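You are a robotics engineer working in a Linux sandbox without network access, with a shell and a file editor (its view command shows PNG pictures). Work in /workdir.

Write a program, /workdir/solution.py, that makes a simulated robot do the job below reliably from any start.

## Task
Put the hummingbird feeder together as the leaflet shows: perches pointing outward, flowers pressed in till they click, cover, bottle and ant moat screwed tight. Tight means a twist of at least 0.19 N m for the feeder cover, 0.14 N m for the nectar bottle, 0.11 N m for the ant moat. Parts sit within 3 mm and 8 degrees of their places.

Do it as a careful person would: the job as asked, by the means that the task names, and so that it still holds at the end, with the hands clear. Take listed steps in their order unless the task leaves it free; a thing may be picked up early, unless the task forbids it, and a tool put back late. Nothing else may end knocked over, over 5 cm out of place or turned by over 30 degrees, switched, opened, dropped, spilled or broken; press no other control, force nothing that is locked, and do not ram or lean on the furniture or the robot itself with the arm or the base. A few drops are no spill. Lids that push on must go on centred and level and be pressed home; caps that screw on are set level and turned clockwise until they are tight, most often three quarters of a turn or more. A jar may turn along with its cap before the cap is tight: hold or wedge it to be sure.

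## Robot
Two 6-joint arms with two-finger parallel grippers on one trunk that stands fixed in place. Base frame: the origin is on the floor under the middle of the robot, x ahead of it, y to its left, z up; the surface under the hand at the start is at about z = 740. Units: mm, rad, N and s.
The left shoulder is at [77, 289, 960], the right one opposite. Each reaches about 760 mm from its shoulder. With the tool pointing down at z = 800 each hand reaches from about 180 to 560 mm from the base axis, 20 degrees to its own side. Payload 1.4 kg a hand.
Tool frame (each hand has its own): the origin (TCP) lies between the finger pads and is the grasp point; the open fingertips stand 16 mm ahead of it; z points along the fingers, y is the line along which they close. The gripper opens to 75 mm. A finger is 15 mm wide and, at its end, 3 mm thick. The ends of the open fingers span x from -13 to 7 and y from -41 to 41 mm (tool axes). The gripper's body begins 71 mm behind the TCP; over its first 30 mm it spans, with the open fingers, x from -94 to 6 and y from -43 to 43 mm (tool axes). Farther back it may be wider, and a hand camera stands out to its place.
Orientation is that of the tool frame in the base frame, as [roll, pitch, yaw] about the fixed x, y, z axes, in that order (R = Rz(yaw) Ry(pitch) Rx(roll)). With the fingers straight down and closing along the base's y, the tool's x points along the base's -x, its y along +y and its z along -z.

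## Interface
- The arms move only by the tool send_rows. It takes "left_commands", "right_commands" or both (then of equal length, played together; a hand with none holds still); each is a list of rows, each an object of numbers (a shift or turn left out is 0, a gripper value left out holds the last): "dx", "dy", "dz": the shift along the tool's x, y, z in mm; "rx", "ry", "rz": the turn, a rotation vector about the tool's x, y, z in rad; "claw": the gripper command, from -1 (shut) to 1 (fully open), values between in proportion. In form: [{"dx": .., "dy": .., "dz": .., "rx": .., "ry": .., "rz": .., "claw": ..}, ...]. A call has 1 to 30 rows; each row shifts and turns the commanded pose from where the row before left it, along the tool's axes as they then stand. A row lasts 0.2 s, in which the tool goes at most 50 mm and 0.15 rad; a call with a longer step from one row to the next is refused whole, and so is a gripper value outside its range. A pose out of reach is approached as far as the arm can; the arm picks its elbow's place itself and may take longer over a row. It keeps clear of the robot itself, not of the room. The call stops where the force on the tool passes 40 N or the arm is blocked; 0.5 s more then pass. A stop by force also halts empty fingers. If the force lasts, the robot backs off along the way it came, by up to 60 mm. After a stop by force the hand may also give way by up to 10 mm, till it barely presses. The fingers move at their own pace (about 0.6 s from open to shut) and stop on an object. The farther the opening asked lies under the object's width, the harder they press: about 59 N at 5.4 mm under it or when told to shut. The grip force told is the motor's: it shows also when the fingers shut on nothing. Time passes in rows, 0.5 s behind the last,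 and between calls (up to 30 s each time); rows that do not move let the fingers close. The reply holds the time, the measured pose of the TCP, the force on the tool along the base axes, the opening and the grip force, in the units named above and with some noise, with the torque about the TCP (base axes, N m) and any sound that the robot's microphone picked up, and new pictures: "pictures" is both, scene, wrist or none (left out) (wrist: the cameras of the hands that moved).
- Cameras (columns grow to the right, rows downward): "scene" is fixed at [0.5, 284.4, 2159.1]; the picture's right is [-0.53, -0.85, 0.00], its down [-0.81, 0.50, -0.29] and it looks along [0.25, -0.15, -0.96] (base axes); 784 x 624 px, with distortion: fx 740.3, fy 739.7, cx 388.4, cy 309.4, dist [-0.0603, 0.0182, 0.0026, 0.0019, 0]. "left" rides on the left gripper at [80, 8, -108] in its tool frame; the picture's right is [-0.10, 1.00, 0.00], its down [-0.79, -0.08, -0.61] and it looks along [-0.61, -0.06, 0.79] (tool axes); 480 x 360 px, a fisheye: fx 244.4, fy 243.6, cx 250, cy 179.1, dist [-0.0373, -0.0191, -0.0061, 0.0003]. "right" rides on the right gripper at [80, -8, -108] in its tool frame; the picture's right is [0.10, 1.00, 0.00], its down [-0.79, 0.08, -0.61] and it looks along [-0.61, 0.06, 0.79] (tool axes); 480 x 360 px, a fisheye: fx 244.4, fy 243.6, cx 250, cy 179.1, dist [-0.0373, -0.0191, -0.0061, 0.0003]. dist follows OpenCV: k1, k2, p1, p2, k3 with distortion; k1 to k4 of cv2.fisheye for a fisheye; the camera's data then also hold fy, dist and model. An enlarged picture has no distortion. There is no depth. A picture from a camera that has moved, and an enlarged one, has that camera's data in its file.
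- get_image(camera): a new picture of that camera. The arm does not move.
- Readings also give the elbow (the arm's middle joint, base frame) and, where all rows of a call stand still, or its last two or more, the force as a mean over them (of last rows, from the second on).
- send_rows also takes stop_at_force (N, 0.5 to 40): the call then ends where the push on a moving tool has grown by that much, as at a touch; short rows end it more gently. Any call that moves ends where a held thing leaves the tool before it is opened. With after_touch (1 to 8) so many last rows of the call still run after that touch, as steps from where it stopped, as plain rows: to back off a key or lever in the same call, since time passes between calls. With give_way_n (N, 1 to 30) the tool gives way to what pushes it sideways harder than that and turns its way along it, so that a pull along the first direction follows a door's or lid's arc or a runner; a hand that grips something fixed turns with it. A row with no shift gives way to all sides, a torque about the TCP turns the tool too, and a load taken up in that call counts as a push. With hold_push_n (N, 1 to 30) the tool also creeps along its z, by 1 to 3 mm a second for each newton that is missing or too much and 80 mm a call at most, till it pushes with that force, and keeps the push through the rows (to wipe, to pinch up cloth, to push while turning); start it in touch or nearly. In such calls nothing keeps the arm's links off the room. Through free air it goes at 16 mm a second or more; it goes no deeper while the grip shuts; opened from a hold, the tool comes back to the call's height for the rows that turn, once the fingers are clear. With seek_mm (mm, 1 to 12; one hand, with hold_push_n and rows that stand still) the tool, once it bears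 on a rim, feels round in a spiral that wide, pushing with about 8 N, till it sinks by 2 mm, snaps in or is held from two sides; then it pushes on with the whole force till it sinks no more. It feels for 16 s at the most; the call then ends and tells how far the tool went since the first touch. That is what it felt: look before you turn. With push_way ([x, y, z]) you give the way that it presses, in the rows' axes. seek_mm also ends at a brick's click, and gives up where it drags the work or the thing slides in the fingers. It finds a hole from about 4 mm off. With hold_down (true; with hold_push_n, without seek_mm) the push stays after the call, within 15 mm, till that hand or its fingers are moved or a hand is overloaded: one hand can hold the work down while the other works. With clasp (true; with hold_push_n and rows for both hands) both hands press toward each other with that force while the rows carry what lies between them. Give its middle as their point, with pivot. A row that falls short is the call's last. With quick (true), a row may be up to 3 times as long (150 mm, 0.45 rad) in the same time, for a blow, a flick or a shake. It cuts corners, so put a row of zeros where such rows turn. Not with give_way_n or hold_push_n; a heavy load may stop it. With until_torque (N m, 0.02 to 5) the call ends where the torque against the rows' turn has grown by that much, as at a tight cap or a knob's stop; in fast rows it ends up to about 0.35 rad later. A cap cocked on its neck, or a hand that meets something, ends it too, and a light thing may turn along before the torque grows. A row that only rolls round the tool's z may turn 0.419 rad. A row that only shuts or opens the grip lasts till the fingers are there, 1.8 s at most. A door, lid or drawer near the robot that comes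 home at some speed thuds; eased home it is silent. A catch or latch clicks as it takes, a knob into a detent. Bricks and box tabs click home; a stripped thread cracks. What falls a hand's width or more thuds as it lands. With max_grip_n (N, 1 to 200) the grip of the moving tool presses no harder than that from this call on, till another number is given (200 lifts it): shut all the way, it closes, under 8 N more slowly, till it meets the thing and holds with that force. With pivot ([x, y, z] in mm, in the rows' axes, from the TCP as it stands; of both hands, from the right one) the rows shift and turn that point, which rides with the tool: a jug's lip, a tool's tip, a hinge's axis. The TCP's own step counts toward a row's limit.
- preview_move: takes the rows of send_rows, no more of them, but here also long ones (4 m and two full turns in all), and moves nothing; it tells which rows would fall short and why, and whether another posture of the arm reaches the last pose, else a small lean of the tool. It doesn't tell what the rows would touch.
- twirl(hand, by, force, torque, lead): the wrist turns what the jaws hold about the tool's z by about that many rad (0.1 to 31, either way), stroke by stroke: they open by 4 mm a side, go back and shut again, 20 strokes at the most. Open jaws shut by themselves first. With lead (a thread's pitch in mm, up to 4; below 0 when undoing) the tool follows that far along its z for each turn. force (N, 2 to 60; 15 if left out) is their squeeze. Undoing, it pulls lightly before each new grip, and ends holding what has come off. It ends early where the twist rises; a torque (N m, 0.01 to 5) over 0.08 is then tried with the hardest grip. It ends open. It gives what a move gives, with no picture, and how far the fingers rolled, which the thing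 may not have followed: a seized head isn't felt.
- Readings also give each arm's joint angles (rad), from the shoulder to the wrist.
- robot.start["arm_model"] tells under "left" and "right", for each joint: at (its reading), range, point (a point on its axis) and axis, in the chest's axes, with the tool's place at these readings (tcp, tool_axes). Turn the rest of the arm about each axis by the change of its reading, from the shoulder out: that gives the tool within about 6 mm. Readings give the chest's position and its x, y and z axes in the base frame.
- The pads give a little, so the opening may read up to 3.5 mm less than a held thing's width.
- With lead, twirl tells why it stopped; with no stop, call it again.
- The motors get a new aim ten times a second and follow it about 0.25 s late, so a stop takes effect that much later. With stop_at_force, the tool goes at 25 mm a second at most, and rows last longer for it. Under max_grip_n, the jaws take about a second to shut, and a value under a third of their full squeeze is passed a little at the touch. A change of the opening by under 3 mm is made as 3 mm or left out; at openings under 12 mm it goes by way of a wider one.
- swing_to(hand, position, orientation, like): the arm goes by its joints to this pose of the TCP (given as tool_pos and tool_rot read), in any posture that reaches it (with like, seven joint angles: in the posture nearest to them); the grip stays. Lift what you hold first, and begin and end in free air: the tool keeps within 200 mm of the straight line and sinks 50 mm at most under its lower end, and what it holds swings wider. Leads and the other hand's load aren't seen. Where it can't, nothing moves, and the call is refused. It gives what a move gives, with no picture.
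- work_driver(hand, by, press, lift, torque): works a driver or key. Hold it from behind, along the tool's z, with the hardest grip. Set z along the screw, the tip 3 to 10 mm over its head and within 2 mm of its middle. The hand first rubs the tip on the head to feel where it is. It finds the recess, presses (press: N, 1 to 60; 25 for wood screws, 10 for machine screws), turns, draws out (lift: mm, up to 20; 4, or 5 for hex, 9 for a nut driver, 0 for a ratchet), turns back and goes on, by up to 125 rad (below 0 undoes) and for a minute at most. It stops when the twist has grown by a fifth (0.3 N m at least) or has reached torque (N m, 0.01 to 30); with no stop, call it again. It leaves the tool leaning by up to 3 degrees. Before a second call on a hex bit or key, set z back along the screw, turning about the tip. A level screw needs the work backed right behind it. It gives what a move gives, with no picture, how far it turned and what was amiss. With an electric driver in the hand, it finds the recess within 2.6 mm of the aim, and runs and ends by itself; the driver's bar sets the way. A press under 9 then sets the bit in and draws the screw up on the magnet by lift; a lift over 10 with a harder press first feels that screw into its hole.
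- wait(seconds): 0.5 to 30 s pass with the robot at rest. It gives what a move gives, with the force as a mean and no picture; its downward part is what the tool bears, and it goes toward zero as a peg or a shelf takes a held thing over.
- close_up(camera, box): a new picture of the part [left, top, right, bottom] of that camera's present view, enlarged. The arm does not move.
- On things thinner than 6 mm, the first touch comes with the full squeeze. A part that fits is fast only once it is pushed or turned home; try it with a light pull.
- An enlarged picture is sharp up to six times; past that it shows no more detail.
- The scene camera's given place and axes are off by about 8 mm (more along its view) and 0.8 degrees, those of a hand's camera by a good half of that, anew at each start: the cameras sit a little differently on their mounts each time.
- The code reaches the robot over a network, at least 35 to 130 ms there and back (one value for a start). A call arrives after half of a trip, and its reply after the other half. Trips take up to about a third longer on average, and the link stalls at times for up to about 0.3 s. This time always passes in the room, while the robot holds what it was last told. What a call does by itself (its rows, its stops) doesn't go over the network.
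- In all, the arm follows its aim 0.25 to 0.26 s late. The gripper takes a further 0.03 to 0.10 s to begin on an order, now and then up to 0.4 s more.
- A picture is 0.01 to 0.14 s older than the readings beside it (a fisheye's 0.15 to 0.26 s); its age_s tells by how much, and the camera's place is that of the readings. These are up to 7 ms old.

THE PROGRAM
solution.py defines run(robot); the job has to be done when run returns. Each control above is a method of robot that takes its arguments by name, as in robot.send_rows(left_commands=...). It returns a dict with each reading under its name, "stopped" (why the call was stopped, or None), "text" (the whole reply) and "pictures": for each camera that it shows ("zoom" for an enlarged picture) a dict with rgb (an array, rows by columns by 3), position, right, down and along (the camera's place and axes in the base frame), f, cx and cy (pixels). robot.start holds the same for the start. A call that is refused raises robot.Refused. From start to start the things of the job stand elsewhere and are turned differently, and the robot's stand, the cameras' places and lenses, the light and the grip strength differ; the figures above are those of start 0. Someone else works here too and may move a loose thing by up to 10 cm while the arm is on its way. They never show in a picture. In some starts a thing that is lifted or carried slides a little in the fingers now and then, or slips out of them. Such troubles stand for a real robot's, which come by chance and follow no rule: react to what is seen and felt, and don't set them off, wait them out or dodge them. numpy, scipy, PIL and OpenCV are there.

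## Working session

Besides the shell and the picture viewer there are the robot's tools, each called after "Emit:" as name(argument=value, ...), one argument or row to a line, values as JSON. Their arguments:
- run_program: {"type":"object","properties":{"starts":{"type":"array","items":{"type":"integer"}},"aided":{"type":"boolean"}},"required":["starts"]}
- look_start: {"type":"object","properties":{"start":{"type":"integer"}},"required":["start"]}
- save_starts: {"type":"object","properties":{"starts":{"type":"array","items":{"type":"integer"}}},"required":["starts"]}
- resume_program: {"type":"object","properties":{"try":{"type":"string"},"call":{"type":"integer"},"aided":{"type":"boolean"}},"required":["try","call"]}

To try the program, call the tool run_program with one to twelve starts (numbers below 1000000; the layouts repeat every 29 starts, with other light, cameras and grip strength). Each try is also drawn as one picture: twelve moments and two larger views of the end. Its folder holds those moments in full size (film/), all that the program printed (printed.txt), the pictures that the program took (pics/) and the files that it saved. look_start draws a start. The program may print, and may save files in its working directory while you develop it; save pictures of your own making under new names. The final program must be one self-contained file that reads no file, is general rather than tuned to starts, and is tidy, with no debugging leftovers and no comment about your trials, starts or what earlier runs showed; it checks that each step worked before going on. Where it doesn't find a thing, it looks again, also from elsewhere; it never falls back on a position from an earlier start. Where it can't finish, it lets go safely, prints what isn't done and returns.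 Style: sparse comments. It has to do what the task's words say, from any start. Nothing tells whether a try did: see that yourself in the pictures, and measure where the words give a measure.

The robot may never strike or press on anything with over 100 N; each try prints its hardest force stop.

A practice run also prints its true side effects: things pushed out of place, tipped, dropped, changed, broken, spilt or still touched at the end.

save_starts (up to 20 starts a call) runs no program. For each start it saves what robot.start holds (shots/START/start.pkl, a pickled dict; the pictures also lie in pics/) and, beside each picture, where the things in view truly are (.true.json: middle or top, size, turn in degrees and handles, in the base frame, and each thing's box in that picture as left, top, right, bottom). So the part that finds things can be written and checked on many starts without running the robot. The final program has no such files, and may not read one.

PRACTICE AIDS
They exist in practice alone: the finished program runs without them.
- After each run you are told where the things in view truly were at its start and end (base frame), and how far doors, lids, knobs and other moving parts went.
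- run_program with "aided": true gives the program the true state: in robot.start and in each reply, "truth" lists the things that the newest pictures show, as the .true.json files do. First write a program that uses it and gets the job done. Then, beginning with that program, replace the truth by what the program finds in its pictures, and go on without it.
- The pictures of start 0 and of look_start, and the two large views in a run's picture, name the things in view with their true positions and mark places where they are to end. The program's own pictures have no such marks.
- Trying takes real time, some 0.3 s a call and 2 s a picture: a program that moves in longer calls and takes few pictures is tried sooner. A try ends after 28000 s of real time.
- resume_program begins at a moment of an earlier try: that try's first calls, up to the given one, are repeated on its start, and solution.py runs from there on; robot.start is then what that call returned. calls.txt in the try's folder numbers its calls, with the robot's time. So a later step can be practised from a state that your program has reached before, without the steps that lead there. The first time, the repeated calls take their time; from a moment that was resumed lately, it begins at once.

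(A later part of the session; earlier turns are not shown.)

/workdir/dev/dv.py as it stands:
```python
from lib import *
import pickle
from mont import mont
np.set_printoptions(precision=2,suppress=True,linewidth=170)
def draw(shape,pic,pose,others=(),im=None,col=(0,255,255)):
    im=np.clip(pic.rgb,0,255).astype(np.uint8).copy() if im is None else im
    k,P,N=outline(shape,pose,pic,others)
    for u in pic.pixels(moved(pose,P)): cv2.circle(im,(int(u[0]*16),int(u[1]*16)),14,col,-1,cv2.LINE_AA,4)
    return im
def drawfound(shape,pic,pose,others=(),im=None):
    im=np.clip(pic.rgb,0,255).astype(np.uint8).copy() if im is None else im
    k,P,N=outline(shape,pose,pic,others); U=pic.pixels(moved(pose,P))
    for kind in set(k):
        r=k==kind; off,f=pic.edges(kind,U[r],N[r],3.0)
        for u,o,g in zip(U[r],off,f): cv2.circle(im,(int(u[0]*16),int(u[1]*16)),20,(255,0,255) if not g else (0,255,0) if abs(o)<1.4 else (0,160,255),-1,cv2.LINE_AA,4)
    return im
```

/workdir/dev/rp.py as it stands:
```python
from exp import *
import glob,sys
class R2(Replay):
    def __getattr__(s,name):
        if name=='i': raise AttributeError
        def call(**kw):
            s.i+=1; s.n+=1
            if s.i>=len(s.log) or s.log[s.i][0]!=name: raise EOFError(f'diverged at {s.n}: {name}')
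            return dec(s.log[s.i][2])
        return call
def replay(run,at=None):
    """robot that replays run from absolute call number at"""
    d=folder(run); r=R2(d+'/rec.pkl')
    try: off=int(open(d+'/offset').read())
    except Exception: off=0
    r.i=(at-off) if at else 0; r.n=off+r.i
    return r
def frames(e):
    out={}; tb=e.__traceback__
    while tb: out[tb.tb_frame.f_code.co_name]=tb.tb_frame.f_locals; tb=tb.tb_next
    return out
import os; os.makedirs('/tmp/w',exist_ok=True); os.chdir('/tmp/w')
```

```bash
cd /workdir/dev; cat src/c_vision.py; cat t35.py t34.py
```

```text
# ------------------------------------------------------------------ vision

def white_balance(rgb):
    pixels = rgb.reshape(-1, 3)[::7].astype(np.float32)
    top = pixels.max(1)
    grey = pixels[(top > 60) & (top < 250) & (pixels.min(1) > 0.72 * top)]
    return 1 / np.median(grey / grey.mean(1, keepdims=True), 0) if len(grey) > 200 else np.ones(3, np.float32)


def given_pose(data):
    return frame(np.array([data['right'], data['down'], data['along']]).T, data['position'])


class Lens:
    def __init__(self, data):
        self.focal = np.array([data['f'], data.get('fy', data['f'])], float)
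        self.middle = np.array([data['cx'], data['cy']], float)
        self.size = np.array(data['rgb'].shape[1::-1])
        self.bend, self.fisheye = data.get('dist'), data.get('model') == 'fisheye'

    def pixels(self, points):
        flat = points[..., :2] / np.maximum(points[..., 2:], 1e-3)
        if self.fisheye:
            angle = np.arctan(norm(flat))[..., None]
            flat = unit(flat) * angle * np.polyval([*self.bend[::-1], 1], angle ** 2)
        elif self.bend is not None:
            square = (flat ** 2).sum(-1, keepdims=True)
            flat = flat * (1 + self.bend[0] * square + self.bend[1] * square ** 2)
        return flat * self.focal + self.middle

    def ray(self, pixel):
        flat = wanted = (np.asarray(pixel) - self.middle) / self.focal
        for _ in range(30):
            seen = (self.pixels(np.r_[flat, 1]) - self.middle) / self.focal
            flat = flat + (wanted - seen) * (1 + self.fisheye * min(flat @ flat, 1.5))
        return unit(np.r_[flat, 1])

    def shows(self, pixels, border=3):
        return ((pixels >= border) & (pixels < self.size - border)).all(-1)


class Picture(Lens):
    def __init__(self, data, camera, balance):
        super().__init__(data)
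        self.camera, self.maps = camera, {}
        self.rgb = cv2.GaussianBlur(data['rgb'].astype(np.float32) * balance, (0, 0), 0.8)

    def colour(self, name):
        """How strong a colour is in each pixel, and which pixels have it (0.5: maybe)."""
        if name not in self.maps:
            r, g, b = cv2.split(self.rgb)
            value = np.maximum(np.maximum(r, g), b) + 12
            if name == 'red':
                strength = r - np.maximum(g, b)
                has = (strength > 0.2 * value) & (g - b < 0.3 * strength)
            elif name == 'green':
                strength = np.maximum(g - np.maximum(r, b), np.minimum(g - 2 * b, 4 * g - 3 * r) * (value < 70))
                has = strength > 0.13 * value
            elif name == 'yellow':
                strength = np.maximum(g - b - 0.2 * value, 0)
                has = np.searchsorted((0.06, 0.18), strength / value) / 2 * (r > 0.9 * g) * (g > 0.52 * r)
            elif name == 'wood':
                strength = r - b
                has = (strength > 0.16 * value) & (g > 0.7 * r) & (g < 0.99 * r) & (value > 70)
                has &= self.colour('yellow')[1] == 0
            elif name == 'ring':
                patch = np.ones((9, 9), np.uint8)
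                ground = cv2.morphologyEx(self.rgb, cv2.MORPH_CLOSE, patch)
                pale = (ground.min(2) > 70) & (ground[..., 0] < 1.14 * ground[..., 1:].min(2))
                strength = cv2.morphologyEx((r - g) / value, cv2.MORPH_TOPHAT, patch)
                strength *= cv2.erode(pale.astype(np.uint8), patch[2:, 2:])
                has = strength > 0.05
            elif name == 'maroon':
                strength = -self.rgb.mean(2)
                has = (value < 80) & (r > np.maximum(g, b))
            elif name == 'black':
                strength = -self.rgb.mean(2)
                has = (value < 95) & (value - 12 - self.rgb.min(2) < 25)
            else:
                strength, has = self.rgb.min(2) if name == 'pale' else value, value > 80
            self.maps[name] = strength, has.astype(np.float32)
        return self.maps[name]

    def paint(self, pieces, pose, canvas=None, scale=1.0, corner=(0, 0)):
        canvas = np.zeros(self.size[::-1], np.uint8) if canvas is None else canvas
        for piece in pieces:
            points = moved(pose, piece.corners)
            if points[:, 2].min() > 5:
                pixels = (self.pixels(points) * scale - corner) * 8
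                cv2.fillConvexPoly(canvas, cv2.convexHull(pixels.astype(np.int32)), 1, shift=3)
        return canvas

    def edges(self, kind, pixels, normals, reach):
        """Offsets along the normals to the nearest edges of a kind, and which were found."""
        step = max(0.5, reach / 20)
        count, pad = int(reach / step) + 1, int(round(max(2.5, 2 * step) / step))
        offsets = np.arange(-count - pad, count + pad + 1) * step
        lines = (pixels[:, None] + offsets[:, None] * normals[:, None]).astype(np.float32)
        strength, has = (cv2.remap(image, lines, None, cv2.INTER_LINEAR, borderMode=cv2.BORDER_REPLICATE)
                         for image in self.colour(kind))
        near = max(1, int(1 / step))

        def at(values, offset):
            return values[:, pad + offset:pad + offset + 2 * count + 1]

        inner, outer = at(strength, -pad), at(strength, pad)
        fall = at(strength, -near) - at(strength, near)
        if kind == 'ring':
            response = at(strength, 0) / 0.1 * at(has, 0)
        elif kind == 'hole':
            response = -fall / (0.25 * outer) * (inner < 0.82 * outer)
        elif kind == 'pale':
            response = abs(fall) / 12
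        elif kind == 'black':
            response = fall / 25 * (outer < 1.35 * inner) * at(has, -pad)
        elif kind == 'maroon':
            response = fall / 40 * (outer < 2 * inner - 30) * at(has, -pad)
        else:
            response = fall / (0.2 * abs(inner) + 4) * (outer < 0.55 * inner) * (at(has, -pad) > 0.4)
        offsets = offsets[pad:-pad]
        peak = np.clip((response * np.exp(-(offsets / reach) ** 2)).argmax(1), 1, 2 * count - 1)
        rows = np.arange(len(peak))
        before, top, after = ((response if kind in ('ring', 'pale') else abs(fall))[rows, peak + i] for i in (-1, 0, 1))
        between = np.clip((before - after) / np.minimum(2 * (before - 2 * top + after), -1e-6), -1, 1)
        offsets, found = offsets[peak] + between * step, response[rows, peak] > 0.45
        if kind == 'red' and not found.all():
            offsets[~found], found[~found] = self.edges('maroon', pixels[~found], normals[~found], reach)
        return offsets, found


def rim(corners, pose, picture, spacing):
    """Points along the outline of a convex body, and its outward normals in the picture."""
    pixels = picture.pixels(moved(pose, corners))
    first = cv2.convexHull(pixels.astype(np.float32), returnPoints=False)[:, 0]
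    last = np.roll(first, -1)
    sides = pixels[last] - pixels[first]
    ends = np.cumsum(norm(sides))
    count = int(np.clip(ends[-1] / spacing, 10, 400))
    along = (np.arange(count) + 0.5) * ends[-1] / count
    side = np.minimum(np.searchsorted(ends, along), len(ends) - 1)
    short = ((ends[side] - along) / (norm(sides)[side] + 1e-9))[:, None]
    return corners[first[side]] * short + corners[last[side]] * (1 - short), unit(sides[side, ::-1] * (1, -1))


def outline(shape, pose, picture, others):
    """The shape's visible edges, by kind, as points on it and normals in the picture."""
    eye = inverse(pose)[:3, 3]
    spacing = max(3.0, shape.radius * picture.focal[0] / pose[2, 3] / 28)
    found = [(piece.colour, piece, *rim(piece.corners, pose, picture, spacing)) for piece in shape.pieces]
    found += [('hole', None, *rim(hole, pose, picture, spacing * 0.35)) for hole in shape.holes if eye[2] > hole[0, 2]]
    for radius, height in shape.rings:
        circle = lathe([(radius + 0.3, height)], 90)
        along = np.diff(picture.pixels(moved(pose, np.vstack([circle, circle[:1]]))), axis=0)
        facing = (unit(circle[:, :2]) * unit(eye - circle)[:, :2]).sum(1) > 0.15
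        found.append(('ring', None, circle[facing], unit(along[facing, ::-1] * (1, -1))))
    kinds = np.concatenate([[kind] * len(points) for kind, _, points, _ in found])
    owners = np.concatenate([[id(piece)] * len(points) for _, piece, points, _ in found])
    points, normals = (np.vstack([row[i] for row in found]) for i in (2, 3))
    seen, border = moved(pose, points), owners != id(None)
    beside = np.c_[normals * seen[:, 2:] / picture.focal[0], np.zeros(len(seen))]
    keep = picture.shows(picture.pixels(seen), 4) & (seen[:, 2] > 20)
    for piece in shape.pieces:
        rows = np.flatnonzero(keep & (owners != id(piece)))
        for offset in (1, 4):
            run = piece.entry(eye, (seen[rows] + offset * border[rows, None] * beside[rows]) @ pose[:3, :3])
            same = border[rows] & (kinds[rows] == piece.colour)
            keep[rows[run < np.where(same, np.inf, 0.97)]] = False
    for other, place in others:
        for piece in other.pieces:
            centre = moved(place, piece.centre)
            rows = np.flatnonzero(keep & (norm(np.cross(unit(seen), centre)) < piece.radius + 5))
            for offset in (-4, 4) if len(rows) else ():
                run = piece.entry(inverse(place)[:3, 3], (seen[rows] + offset * beside[rows]) @ place[:3, :3])
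                keep[rows[run < np.where(kinds[rows] == piece.colour, np.inf, 0.98)]] = False
    return kinds[keep], points[keep], normals[keep]


class Match:
    """A shape's pose in a camera's frame, drawn on to the edges of a picture."""

    def __init__(self, shape, picture, pose, spread, others=(), reach=20.0):
        self.pose, self.score, self.hits, self.merit = pose, 0.0, 0.0, -np.inf
        start, prior = pose, np.zeros((7, 7))
        prior[:6, :6], prior[6, 6] = np.linalg.inv(spread), 6.0
        swell = 0.0
        for reach in [*(reach * 0.65 ** np.arange(int(np.log(max(reach / 3, 1)) / 0.43) + 1)), 3.0, 3.0]:
            if moved(self.pose, shape.centre)[2] < 30:
                return
            kinds, points, normals = outline(shape, self.pose, picture, others)
            if len(points) < 12:
                return
            goals = picture.pixels(moved(self.pose, points))
            found = np.zeros(len(points), bool)
            for kind in set(kinds):
                rows = kinds == kind
                offsets, found[rows] = picture.edges(kind, goals[rows], normals[rows], reach)
                goals[rows] += offsets[:, None] * normals[rows]
            trust = found * np.where(kinds == 'pale', 0.3, 1.0) / (reach / 3) ** 2
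            swells = np.select([kinds == 'hole', kinds == 'ring'], [-1.0, 0.0], 1.0)
            for _ in range(3):
                seen = moved(self.pose, points)
                misses = ((picture.pixels(seen) - goals) * normals).sum(1) + swell * swells
                slope = np.c_[normals, -(normals * seen[:, :2]).sum(1) / seen[:, 2]] * picture.focal[0] / seen[:, 2:]
                slope = slope @ self.pose[:3, :3]
                slope = np.c_[slope, np.radians(np.cross(points, slope)), swells]
                weights = trust / (1 + (misses / (reach / 4)) ** 2)
                info, pull = slope.T @ (slope * weights[:, None]), slope.T @ (weights * misses)
                step = -np.linalg.solve(info + prior, pull + prior @ np.r_[untwist(inverse(start) @ self.pose), swell])
                self.pose, swell = self.pose @ twist(step[:6]), swell + step[6]
        # The quadratic cost that the picture alone sets about the pose, with the swell taken out.
        pull = pull + info @ step + prior[6] * swell
        link = info[:6, 6] / (info[6, 6] + prior[6, 6])
        self.info, self.pull = info[:6, :6] - np.outer(link, info[6, :6]), pull[:6] - link * pull[6]
        hits = found * np.clip(1.6 - abs(misses) / 1.3, 0, 1)
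        weights = np.where(kinds == 'pale', 0.4, 1.0)
        self.score, self.hits, self.merit = np.average(hits, weights=weights), hits @ weights, (hits - 0.55) @ weights


def search(shape, picture, poses, spread, others, tries=8):
    """Matches for the poses whose silhouettes, shifted freely, cover the picture best."""
    middle = moved(poses[0], shape.centre)
    size = shape.radius * picture.focal[0] / middle[2]
    scale = min(1.0, (60 if shape.rings else 26) / size)
    half = int(size * scale * 1.35) + 2
    worths, ranked = {}, []
    for colour in {piece.colour for piece in shape.pieces} - {'pale'}:
        hidden, covered = np.zeros((2, *picture.size[::-1]), np.uint8)
        for other, place in others:
            picture.paint(other.pieces, place, hidden if other.colour in (colour, 'black') else covered)
        worth = np.maximum(2 * picture.colour(colour)[1] - 1, 0.7 * covered - 1)
        if shape.rings:
            worth = cv2.GaussianBlur(np.minimum(picture.colour('ring')[0], 0.2) - 0.01, (0, 0), 1 / scale)
        worth = cv2.resize(worth * (1 - hidden), None, fx=scale, fy=scale, interpolation=cv2.INTER_AREA)
        worths[colour] = np.pad(worth.astype(np.float32), half)
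    for pose in poses:
        centre, covers = moved(pose, shape.centre), 0
        corner = picture.pixels(centre) * scale - half
        for colour, worth in worths.items():
            stamp = np.zeros((2 * half + 1,) * 2, np.float32)
            picture.paint([piece for piece in shape.pieces if piece.colour == colour], pose, stamp, scale, corner)
            for radius, height in shape.rings:
                circle = lathe([(radius, height)], 120)
                circle = circle[(circle[:, :2] * (inverse(pose)[:3, 3] - circle)[:, :2]).sum(1) > 0]
                pixels = np.clip(picture.pixels(moved(pose, circle)) * scale - corner, 0, 2 * half).round().astype(int)
                stamp[pixels[:, 1], pixels[:, 0]] = 1
            covers = covers + cv2.matchTemplate(worth, stamp, cv2.TM_CCORR)
        _, cover, _, where = cv2.minMaxLoc(covers)
        ray = np.r_[((np.array(where) + 0.5) / scale - 0.5 - picture.middle) / picture.focal, 1]
        ranked.append((-cover, len(ranked), shift(*(unit(ray) * norm(centre) - centre)) @ pose))
    chosen = []
    for _, _, pose in sorted(ranked):
        if len(chosen) < tries and all(gap(pose, other)[1] > 11 for other in chosen):
            chosen.append(pose)
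    return [Match(shape, picture, pose, spread, others, max(8.0, size / 7)) for pose in chosen]
# replay the helper phase of a 047 run with other weights
import sys,importlib.util
sp=importlib.util.spec_from_file_location('lib','/tmp/v047/lib.py'); lib=importlib.util.module_from_spec(sp); sys.modules['lib']=lib; sp.loader.exec_module(lib)
from rp import *
import io,re
run,n0,end,factor=sys.argv[1],int(sys.argv[2]),int(sys.argv[3]),float(sys.argv[4])
robot=replay(run,n0); job=ck.restore(None,folder(run)+f'/ck_{n0}.pkl'); room=job.room
job.robot=room.robot=robot
for a in room.arms: a.robot=robot
log=open(folder(run)+'/log.txt').read().split('\n')
overs=[int(l.split()[1]) for l in log if l.strip().startswith('over')]; downs=[int(l.split()[1]) for l in log if l.strip().startswith('down')]
def send(self,steps,opening=None,**o):
    while robot.log[robot.i+1][0]=='send_rows':
        side='left' if 'left_commands' in robot.log[robot.i+1][1] else 'right'
        room.arms[side=='right'].take(robot.send_rows())
def weigh(self, camera, thing, match):
        expected, slope, spread = self.expect(camera, thing)
        helper=camera.arm and room.other(camera.arm).load
        k=(0.003 if thing.shape.radius > 50 else 0.01)
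        if helper and thing.shape not in lib.FLAT and factor: k=factor
        sight = k * (1 if camera.arm else 4) * inverse(match.pose)[:3, 3]
        floor = variance(0.1, 0.1, 0.1, 0.15, 0.15, 0.15)
        floor[:3, :3] += np.outer(sight, sight)
        soften = np.linalg.inv(np.eye(6) + match.info @ floor)
        info = soften @ match.info
        evidence = soften @ (match.info @ untwist(inverse(expected) @ match.pose) - match.pull)
        surprise = evidence @ np.linalg.solve(info + info @ spread @ info + 1e-4 * np.eye(6), evidence)
        return (slope, info, evidence), surprise
lib.Estimate.weigh=weigh
out=sys.stdout
def report(arm,tag):
    t=arm.load; T={q['name']:q for k in range(robot.i-4,robot.i+1) for q in robot.log[k][2].get('truth') or []}
    name,base=('ant moat','nectar bottle') if t is room.moat else ('nectar bottle','feeder cover')
    if name in T and base in T:
        d=np.array(T[name]['centre'])-T[base]['centre']; e=t.middle()-job.parent(t).middle()
        print(tag,robot.n,'err',(e-d)[:2].round(1),end=' | ',file=out)
def line_up(self,arm,seat,height,eyes):
    lib.Arm.send=send
    report(arm,'watched')
    self.sight(arm,arm.load)
    while robot.n<end:
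        self.see_seat(arm,seat,eyes)
        if robot.n+1 in downs: report(arm,'down'); send(arm,[]); self.sight(arm,arm.load)
        else: send(arm,[])
    raise EOFError
lib.Builder.line_up=line_up
_w=lib.Builder.watch
def watch(self,*a):
    lib.Arm.send=send; return _w(self,*a)
lib.Builder.watch=watch
with contextlib.redirect_stdout(io.StringIO()):
    try: job.fit()
    except EOFError as e: print(e,file=out)
from exp import *
import sys,re
run=sys.argv[1]; name=sys.argv[2]; a,b=int(sys.argv[3]),int(sys.argv[4])
L=load(folder(run)+'/rec.pkl'); log=open(folder(run)+'/log.txt').read().split('\n')
last={}
overs={int(l.split()[1]):l for l in log if l.strip().startswith('over')}
downs={int(l.split()[1]):l for l in log if l.strip().startswith('down')}
prev=None
for n in range(b):
    r=L[n][2]
    if 'truth' in r and r['truth']:
        for t in r['truth']: last[t['name']]=t
    if L[n][0]=='close_up': 
        last[L[n][1]['camera']]=dec(r)['pictures']['zoom'] if n>a-30 else None
    if n>=a and n+1 in downs and n in overs:
        m=[t for k,t in last.items() if name in k][0]; base=[t for k,t in last.items() if ('nectar' if name=='moat' else 'cover') in k][0]
        d=np.array(m['centre'])-base['centre']
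        s=''
        for cam in ('left','right'):
            v=np.array(m['centre'])-last[cam]['position']; u=unit(v[:2]); s+=' %s az %.0f el %.0f along %.1f across %.1f'%(cam[0],np.degrees(np.arctan2(u[1],u[0])),np.degrees(np.arcsin(-unit(v)[2])),d[:2]@u,np.cross(np.r_[u,0],np.r_[d[:2],0])[2])
        print(n,d.round(1),'tilt',m.get('tilt'),s,downs[n+1].split()[2])
print(m)
```

```bash
cd /workdir/dev; export OMP_NUM_THREADS=1; ./seg 047_start26 624 790 170 | head -120; cat calls.py; cat rec.py | head -60
```

```text
 look 624 left flower True [ 1.49 0. 0.99 87.53] [ 440.6 -120.5 775.1] 0.7
 check flower True [ 0.08 0.15 0.42 0.6 -1.04 140.42]
CHECKPOINT 624 None
 plan 624 bottle [('right', 'main', 49, 40, ([ 402., -100., 880.]))]
 look 628 right bottle True [ 1.26 2. 0.8 29.44] [ 617. -389. 767.] 90.1
 around block [14.94 0. 0.96 84.33]
 look 631 right bottle True [ 2.31 0. 0.91 43.37] [ 615.9 -388.6 767.7] 89.9
 aimed 633 [ 0.78 0.39 -0.11 0.22 0.19 0.13]
 gripped 634 bottle 54.5 55.4 0.0 [-3.0, 0.9, 1.8]
 look 636 right bottle True [ 0.13 0. 0.93 54.13] [ 613.7 -389.1 786.5] 89.2
 plan 636 bottle [('right', 'main', 51, 40, ([ 402., -100., 879.]))]
 look 639 right bottle True [ 0.76 0. 0.88 29.4 ] [ 403. -100.1 897.1] 0.9
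 look 642 left basin True [25.66 2. 0.74 22.27] [ 402.5 -108.8 753.3] 0.1
 look 643 left bottle True [ 6.79 0. 0.78 14. ] [ 404.2 -100.6 897.1] 1.0
 look 645 left basin True [48.08 10. 0.74 22.96] [ 404.7 -109.3 753.3] 0.1
 look 646 left bottle True [3.9 0. 0.64 9.36] [ 404.3 -100.4 896.7] 1.0
 look 647 right bottle True [ 0.55 0. 0.88 28.27] [ 404.3 -100.4 896.7] 1.0
 look 648 right basin None [ 0.69 3.27 -9.65] [ 404.7 -109.6 753.3] 0.1
 look 649 left basin True [17.58 0. 0.82 29.7 ] [ 404.5 -109.7 753.3] 0.1
 look 650 left bottle True [ 3.89 0. 0.7 15. ] [ 404.3 -100.5 896.6] 1.0
 over 650 [-3.22 3.61 15.84 0.49 0.8 -1.66]
 look 652 right basin None [ 0.82 8.83 -0.68] [ 404.4 -109.7 753.3] 0.1
 look 653 left basin True [32.49 10. 0.81 23.7 ] [ 403.1 -107.6 753.3] 0.1
 look 654 left bottle True [ 9.01 0. 0.68 12.78] [ 405.2 -103.5 880.8] 1.1
 over 654 [ 1.73 -1.43 -0.05 -0.58 0.59 -1.99]
 look 656 right basin None [ 0.83 11.07 0.42] [ 403. -107.6 753.3] 0.1
 look 657 left basin True [29.14 0. 0.8 16.71] [ 402.6 -107.3 753.3] 0.1
 look 658 left bottle True [ 4.63 0. 0.71 14.34] [ 402.3 -103.5 877.8] 0.5
 over 658 [ 0.55 -2.42 -3.04 -0.35 -0.04 2.06]
 look 660 right basin None [0.65 3.19 2.96] [ 402.5 -107.2 753.3] 0.1
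 look 661 left basin True [23.25 2. 0.79 29.23] [ 401.6 -106. 753.3] 0.1
 look 662 left bottle True [ 3.17 0. 0.69 13.92] [ 404.5 -100.6 882.9] 0.2
 over 662 [ 3.16 1.21 2.01 0.17 -0.38 0.2 ]
 look 664 right basin None [ 0.77 6.47 -2.14] [ 401.6 -105.9 753.3] 0.1
 look 665 left basin True [20.34 2. 0.84 33.19] [ 400.7 -104.5 753.3] 0.1
 look 666 left bottle True [ 3.72 0. 0.66 10.43] [ 402.2 -101.1 882.8] 0.3
 over 666 [ 2.6 -1.72 1.78 -0.19 -0.27 0.81]
 look 668 right basin None [ 0.62 2.1 -4.07] [ 400.7 -104.4 753.3] 0.1
 look 669 left basin True [25.52 0. 0.83 31.47] [ 399.2 -102.5 753.2] 0.1
 look 670 left bottle True [ 4.6 0. 0.68 12.6 ] [403. -99.4 882.3] 0.3
 over 670 [ 4.55 -0.78 1.21 -0.15 -0.14 1.02]
 look 672 right basin None [ 0.77 7.17 -6.32] [ 399.2 -102.5 753.2] 0.1
 look 673 left basin True [16.11 0. 0.8 19.83] [ 399. -102.2 753.2] 0.1
 look 674 left bottle True [ 3.09 0. 0.66 10.58] [400.2 -97.8 880.3] 0.3
 over 674 [ 1.3 -0.61 -0.81 -0. 0.07 0.6 ]
 look 676 right basin None [ 0.8 8.54 -6.08] [ 399. -102.2 753.2] 0.1
 look 677 left basin True [10.58 0. 0.78 19.49] [ 398.8 -102. 753.2] 0.2
 look 678 left bottle True [ 4.52 0. 0.72 17.07] [399.7 -97.4 880.7] 0.6
 over 678 [ 0.82 -1.07 -0.51 -0.35 0.16 0.24]
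 look 680 right basin None [ 0.48 -2.45 4.35] [ 398.8 -102. 753.2] 0.2
 look 681 left basin True [17.47 0. 0.74 14.24] [ 398. -101. 753.2] 0.2
 look 682 left bottle True [ 2.05 0. 0.66 10.65] [398.7 -96.3 880.2] 0.3
 over 682 [ 0.75 -0.61 -1.02 -0.03 0.05 0.12]
 look 684 right basin None [ 0.48 -2.62 -0.14] [ 398. -101. 753.2] 0.2
 look 685 left basin True [15.3 0. 0.82 25.15] [ 398. -101. 753.1] 0.2
 look 686 left bottle True [4.2 0. 0.64 9.09] [398.2 -96.4 881.4] 0.2
 over 686 [ 0.44 -0.94 0.13 -0.09 -0.01 0.06]
 down 687 27.9 26.6 [-0.4, 1.8, 4.4] 
 nudged 688 28.2 
 look 690 right bottle True [11.44 0. 0.89 32.3 ] [400.9 -96.3 883.7] 0.7
 look 691 right basin False [ 0.1 -18. 7.3] [ 398. -101. 753.1] 0.2
 look 692 left basin True [16.2 0. 0.85 34.38] [ 397.9 -100.9 753.1] 0.2
 look 693 left bottle True [ 3.23 0. 0.72 16.78] [401.4 -96. 883.5] 0.6
 over 693 [ 4.3 1.3 2.16 0.14 -0.74 0.17]
 look 695 right basin None [ 0.35 -7.35 1.68] [ 397.8 -101. 753.1] 0.2
 look 696 left basin True [16.75 0. 0.86 34.78] [ 397.8 -100.9 753.1] 0.2
 look 697 left bottle True [3.02 0. 0.64 8.84] [396.6 -96.5 882.9] 1.0
 over 697 [-1.92 -1.44 1.59 0.13 0.84 -0.15]
 look 699 right basin None [ 0.8 9.82 -5.6 ] [ 397.8 -100.9 753.1] 0.2
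 look 700 left basin True [25.06 0. 0.76 16.2 ] [ 397.7 -100.8 753.1] 0.2
 look 701 left bottle True [ 3.33 0. 0.68 12.2 ] [396.1 -95.4 880.4] 1.0
 over 701 [-2.67 -0.29 -0.96 0.45 0.72 -0.05]
 look 703 right basin None [ 0.49 -2.39 2.76] [ 397.7 -100.8 753.1] 0.2
 look 704 left basin True [20.28 0. 0.79 18.88] [ 397.7 -100.7 753.1] 0.2
 look 705 left bottle True [ 4.74 0. 0.67 12.06] [397.7 -94.8 880.6] 0.7
 over 705 [-0.95 -0.14 -0.83 -0.32 0.4 -0.23]
 down 706 27.7 26.6 [-0.8, 0.4, 4.7] 
 nudged 707 27.8 
 look 709 right bottle True [ 1.73 0. 0.89 33.28] [398.3 -95.2 884. ] 0.8
 look 710 right basin False [ 0.06 -8.35 18.36] [ 397.7 -100.7 753.1] 0.2
 look 711 left basin True [29.68 0. 0.83 31.87] [ 397.6 -100.7 753.1] 0.2
 look 712 left bottle True [ 6.5 0. 0.67 11.66] [398.3 -95. 883. ] 0.7
 over 712 [ 1.61 0.08 1.62 -0.29 -0.81 0.18]
 look 714 right basin None [ 0.4 -4.94 0.63] [ 397.6 -100.7 753.1] 0.2
 look 715 left basin True [22.57 0. 0.83 32.36] [396.9 -99.7 753.1] 0.2
 look 716 left bottle True [1.58 0. 0.64 9.08] [398.1 -95.1 885.2] 0.9
 over 716 [ 0.34 0.12 3.75 0.21 0.69 -0.28]
 look 718 right basin None [ 0.42 -5.51 2.03] [396.9 -99.7 753.1] 0.2
 look 719 left basin True [17.7 0. 0.78 19.08] [396.9 -99.8 753.1] 0.2
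 look 720 left bottle True [ 3.7 0. 0.67 12.31] [395.1 -94.4 880.8] 0.8
 over 720 [-2.6 -0.65 -0.59 0.15 0.61 -0.13]
 look 722 right basin None [ 0.29 -8.88 0.76] [396.9 -99.8 753.1] 0.2
 look 723 left basin True [18.93 0. 0.77 17.12] [396.9 -99.9 753.1] 0.2
 look 724 left bottle True [ 2.29 0. 0.66 10.73] [397.2 -94. 880.6] 0.8
 over 724 [-0.85 -0.02 -0.78 -0.32 0.55 0.3 ]
 look 726 right basin None [ 0.33 -8.55 -0.7 ] [396.9 -99.9 753.1] 0.2
 look 727 left basin True [27.97 0. 0.74 13.38] [396.9 -99.9 753.1] 0.2
 look 728 left bottle True [ 6.51 0. 0.69 12.44] [395.5 -94.7 878.1] 0.3
 over 728 [-1.34 -1.1 -3.31 -0.13 0.12 -0.2 ]
 look 730 right basin None [ 0.28 -9.22 0.07] [396.9 -99.8 753.1] 0.2
 look 731 left basin True [21.51 0. 0.77 20.46] [396.9 -99.8 753.1] 0.2
 look 732 left bottle True [ 3.69 0. 0.67 12.03] [397.3 -93.8 881.5] 0.3
 over 732 [-0.27 0.78 0.08 0.02 0.18 -0.25]
 down 733 27.4 26.6 [0.3, 0.8, 3.3] 
 nudged 734 27.3 
 look 736 right bottle True [ 0.5 0. 0.89 33.5 ] [397.6 -94.6 883.4] 0.6
 look 737 right basin False [ 0.15 -7.27 17.8 ] [396.9 -99.9 753.1] 0.2
 look 738 left basin True [23.98 0. 0.81 30.33] [396.8 -99.8 753.1] 0.3
 look 739 left bottle True [6.04 0. 0.62 7.06] [397.6 -94.3 882.5] 0.6
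 over 739 [ 1.64 0.85 1.03 0.28 -0.7 0.01]
 look 741 right basin None [ 0.34 -7.09 0.75] [396.8 -99.8 753.1] 0.3
 look 742 left basin True [27.17 0. 0.82 30.53] [396.8 -99.8 753.1] 0.3
 look 743 left bottle True [ 2.77 0. 0.69 13.69] [397. -95.2 886.3] 0.6
 over 743 [-0.23 -0.57 4.88 0. 0.44 -0.04]
 look 745 right basin None [ 0.3 -9.3 0.26] [396.8 -99.8 753.1] 0.3
 look 746 left basin True [33.16 0. 0.7 10.56] [396.8 -99.9 753.1] 0.3
 look 747 left bottle True [ 6.88 0. 0.72 15.7 ] [395.5 -94.1 878.2] 0.5
 over 747 [-1.88 -0.42 -3.26 -0.07 0.33 -0.3 ]
 look 749 right basin None [ 0.21 -13.39 3.97] [396.8 -99.8 753.1] 0.3
 look 750 left basin True [32.01 0. 0.82 31.57] [396.8 -99.8 753.1] 0.3
import sys,glob
from dv import *
from rec import *
def brief(path,a,b,text=False):
    L=load(path); off=0
    try: off=int(open(path.replace('rec.pkl','offset')).read())
    except Exception: pass
    for i,(n,kw,r) in enumerate(L):
        if not a<=i+off<=b or n=='start': continue
        if n in('close_up','get_image'): print(i+off,n,kw.get('camera')); continue
        side=kw.get('hand') or ('left' if 'left_commands' in kw else 'right'); rows=kw.get(side+'_commands',[])
        s=np.array([[q.get(k,0) for k in ROW_KEYS] for q in rows]).reshape(-1,6).sum(0); s[3:]=np.degrees(s[3:])
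        o={k:v for k,v in kw.items() if 'commands' not in k and k!='hand'}
        print(i+off,n[:5],side[0],len(rows),s.round(1),o or '','>',np.array(r[side+'_tool_pos']),'F',np.array(r[side+'_wrist_force']),'M',np.array(r[side+'_moment']),'w',r[side+'_gripper_width'],r[side+'_finger_force'],r['stopped'] or '',extra(r))
def extra(r):
    return ' | '.join(l for l in r['text'].split('\n') if not l.startswith(('time_s','left_','right_','chest','left joints','right joints')))
def pics(path,ns,cols=4,size=300):
    L=load(path); off=0
    try: off=int(open(path.replace('rec.pkl','offset')).read())
    except Exception: pass
    has=[i+off for i,(n,k,r) in enumerate(L) if n in('close_up','get_image')]; ns=[min(has,key=lambda h:abs(h-n)) for n in ns]
    import os; ov=lambda n:path.replace('rec.pkl',f'ov_{n}.jpg')
    ims=[cv2.imread(ov(n))[...,::-1] if os.path.exists(ov(n)) else list(dec(L[n-off][2])['pictures'].values())[0]['rgb'] for n in ns]; mont(ims,min(cols,len(ims)),size,labels=ns)
if __name__=='__main__':
    p=folder(sys.argv[1])+'/rec.pkl'
    if sys.argv[2]=='p': pics(p,[int(a) for a in sys.argv[4:]],4,int(sys.argv[3]))
    else: brief(p,int(sys.argv[2]),int(sys.argv[3]))
def picture(run,n,room,side):
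    p=folder(run)+'/rec.pkl'; L=load(p)
    try: off=int(open(p.replace('rec.pkl','offset')).read())
    except Exception: off=0
    cam=room.scene if side=='scene' else room.arms[side=='right'].camera
    return Picture(list(dec(L[n-off][2])['pictures'].values())[0],cam,cam.balance)
import pickle, time, numpy as np, cv2
class Capped(BaseException): pass
class Rec:
    cap=1200
    def __init__(s,robot): s.robot=robot; s.start=robot.start; s.Refused=robot.Refused; s.n=0; s.f=open('rec.pkl','wb'); s.put('start',{},robot.start); s.truth=None
    def put(s,name,kw,r):
        r=dict(r)
        if 'pictures' in r and r['pictures']: r['pictures']={k:{**v,'rgb':cv2.imencode('.png',v['rgb'])[1]} for k,v in r['pictures'].items()}
        pickle.dump((name,kw,r),s.f); s.f.flush()
    def __getattr__(s,name):
        f=getattr(s.robot,name)
        def call(**kw):
            if s.n>s.cap: raise Capped()
            r=f(**kw); s.n+=1; s.put(name,kw,r)
            if r.get('truth'): s.truth=r['truth']
            return r
        return call
def load(path):
    out=[]; f=open(path,'rb')
    while True:
        try: n,kw,r=pickle.load(f)
        except EOFError: return out
        out.append((n,kw,r))
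def dec(r):
    r=dict(r)
    if r.get('pictures'): r['pictures']={k:{**v,'rgb':cv2.imdecode(v['rgb'],-1)} for k,v in r['pictures'].items()}
    return r
class Replay:
    class Refused(Exception): pass
    def __init__(s,path): s.log=load(path); s.start=dec(s.log[0][2]); s.n=0; s.truth=None
    def __getattr__(s,name):
        def call(**kw):
            s.n+=1
            if s.n>=len(s.log) or s.log[s.n][0]!=name: raise EOFError(f'diverged at {s.n}: {name}')
            return dec(s.log[s.n][2])
        return call
def folder(run):
    import os,glob
    d=f'/workdir/runs/{run}'
    return d if os.path.isdir(d) else sorted(glob.glob(d+'*'))[0]
```

```bash
cd /workdir/dev; export OMP_NUM_THREADS=1; python calls.py 047_start26 p 400 642 643 645 646 647 648 649 650; python t34.py 047_start26 nectar 640 800
```

```text
686 [ -4.   5. 109.] tilt 1  l az -58 el -10 along -6.4 across -0.8 r az -86 el 84 along -5.3 across -3.6 27.9
705 [ -4.   7. 108.] tilt 1  l az -58 el -10 along -8.1 across 0.3 r az -85 el 84 along -7.3 across -3.4 27.7
732 [ -4.   7. 109.] tilt 1  l az -58 el -10 along -8.1 across 0.3 r az -80 el 83 along -7.6 across -2.7 27.4
755 [ -4.   7. 110.] tilt 1  l az -58 el -10 along -8.1 across 0.3 r az -77 el 83 along -7.7 across -2.4 27.6
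778 [ -4.   6. 108.] tilt 1  l az -58 el -10 along -7.2 across -0.3 r az -80 el 84 along -6.6 across -2.9 26.7
{'name': 'nectar bottle', 'centre': [399.0, -99.0, 884.0], 'size': [56.0, 56.0, 174.0], 'yaw': 146.0, 'tilt': 1, 'foot_top_z': [797.0, 972.0]}
```

View /workdir/pics/m.png

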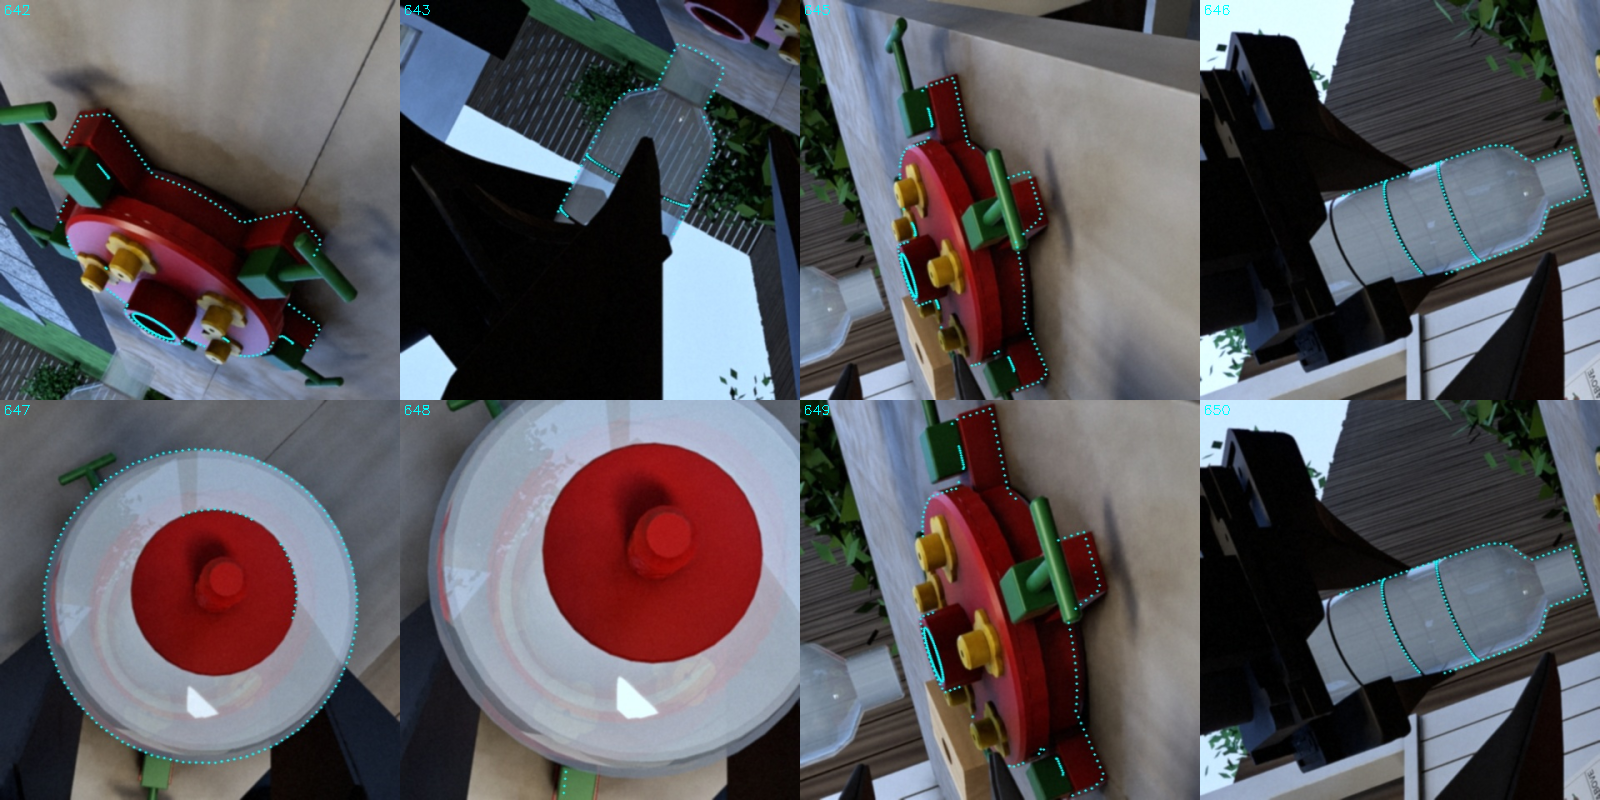

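```bash
cd /workdir/dev; export OMP_NUM_THREADS=1; sed -i 's/if helper and thing.shape not in lib.FLAT and factor: k=factor/if helper and factor: k=factor/' t35.py; for f in 0.03 0.1; do echo f $f; python t35.py 047_start26 624 780 $f; python t35.py 047_start28 733 890 $f; python t35.py 047_start7 780 915 $f; done 2>&1 | cut -c1-700
```

```text
f 0.03
watched 646 err [-3.9  6. ] | down 686 err [ 3.3 -4.8] | down 705 err [ 4.4 -7.3] | down 732 err [ 4.5 -6.5] | down 755 err [ 4.2 -7. ] | down 778 err [ 6.5 -9.4] | 
watched 755 err [ 0.1 -0.2] | down 775 err [-1.6 -3. ] | down 802 err [-0.4  1.3] | down 821 err [-0.6  0.1] | down 840 err [-0.7 -0.5] | down 867 err [0.3 0.6] | down 886 err [0.5 0.5] | 
watched 799 err [0.6 0.8] | down 823 err [-0.4 -0. ] | down 842 err [-1.   0.1] | down 885 err [-0.6  0.2] | down 912 err [0.5 2.4] | 
f 0.1
watched 646 err [-3.9  6.1] | down 686 err [ 1.8 -1.5] | down 705 err [ 4.3 -6.5] | down 732 err [ 4.3 -5.9] | down 755 err [ 4.  -6.6] | down 778 err [ 5.3 -7. ] | 
watched 755 err [ 0.2 -0.1] | down 775 err [-1.7 -3.1] | down 802 err [0.1 2.1] | down 821 err [-0.5  0.3] | down 840 err [-0.8 -0.5] | down 867 err [0.7 1.3] | down 886 err [0.6 0.8] | 
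watched 799 err [0.6 0.9] | down 823 err [-0.3  0.2] | down 842 err [-0.9  0.1] | down 885 err [-0.6  0.3] | down 912 err [0.6 2.6] | 
```

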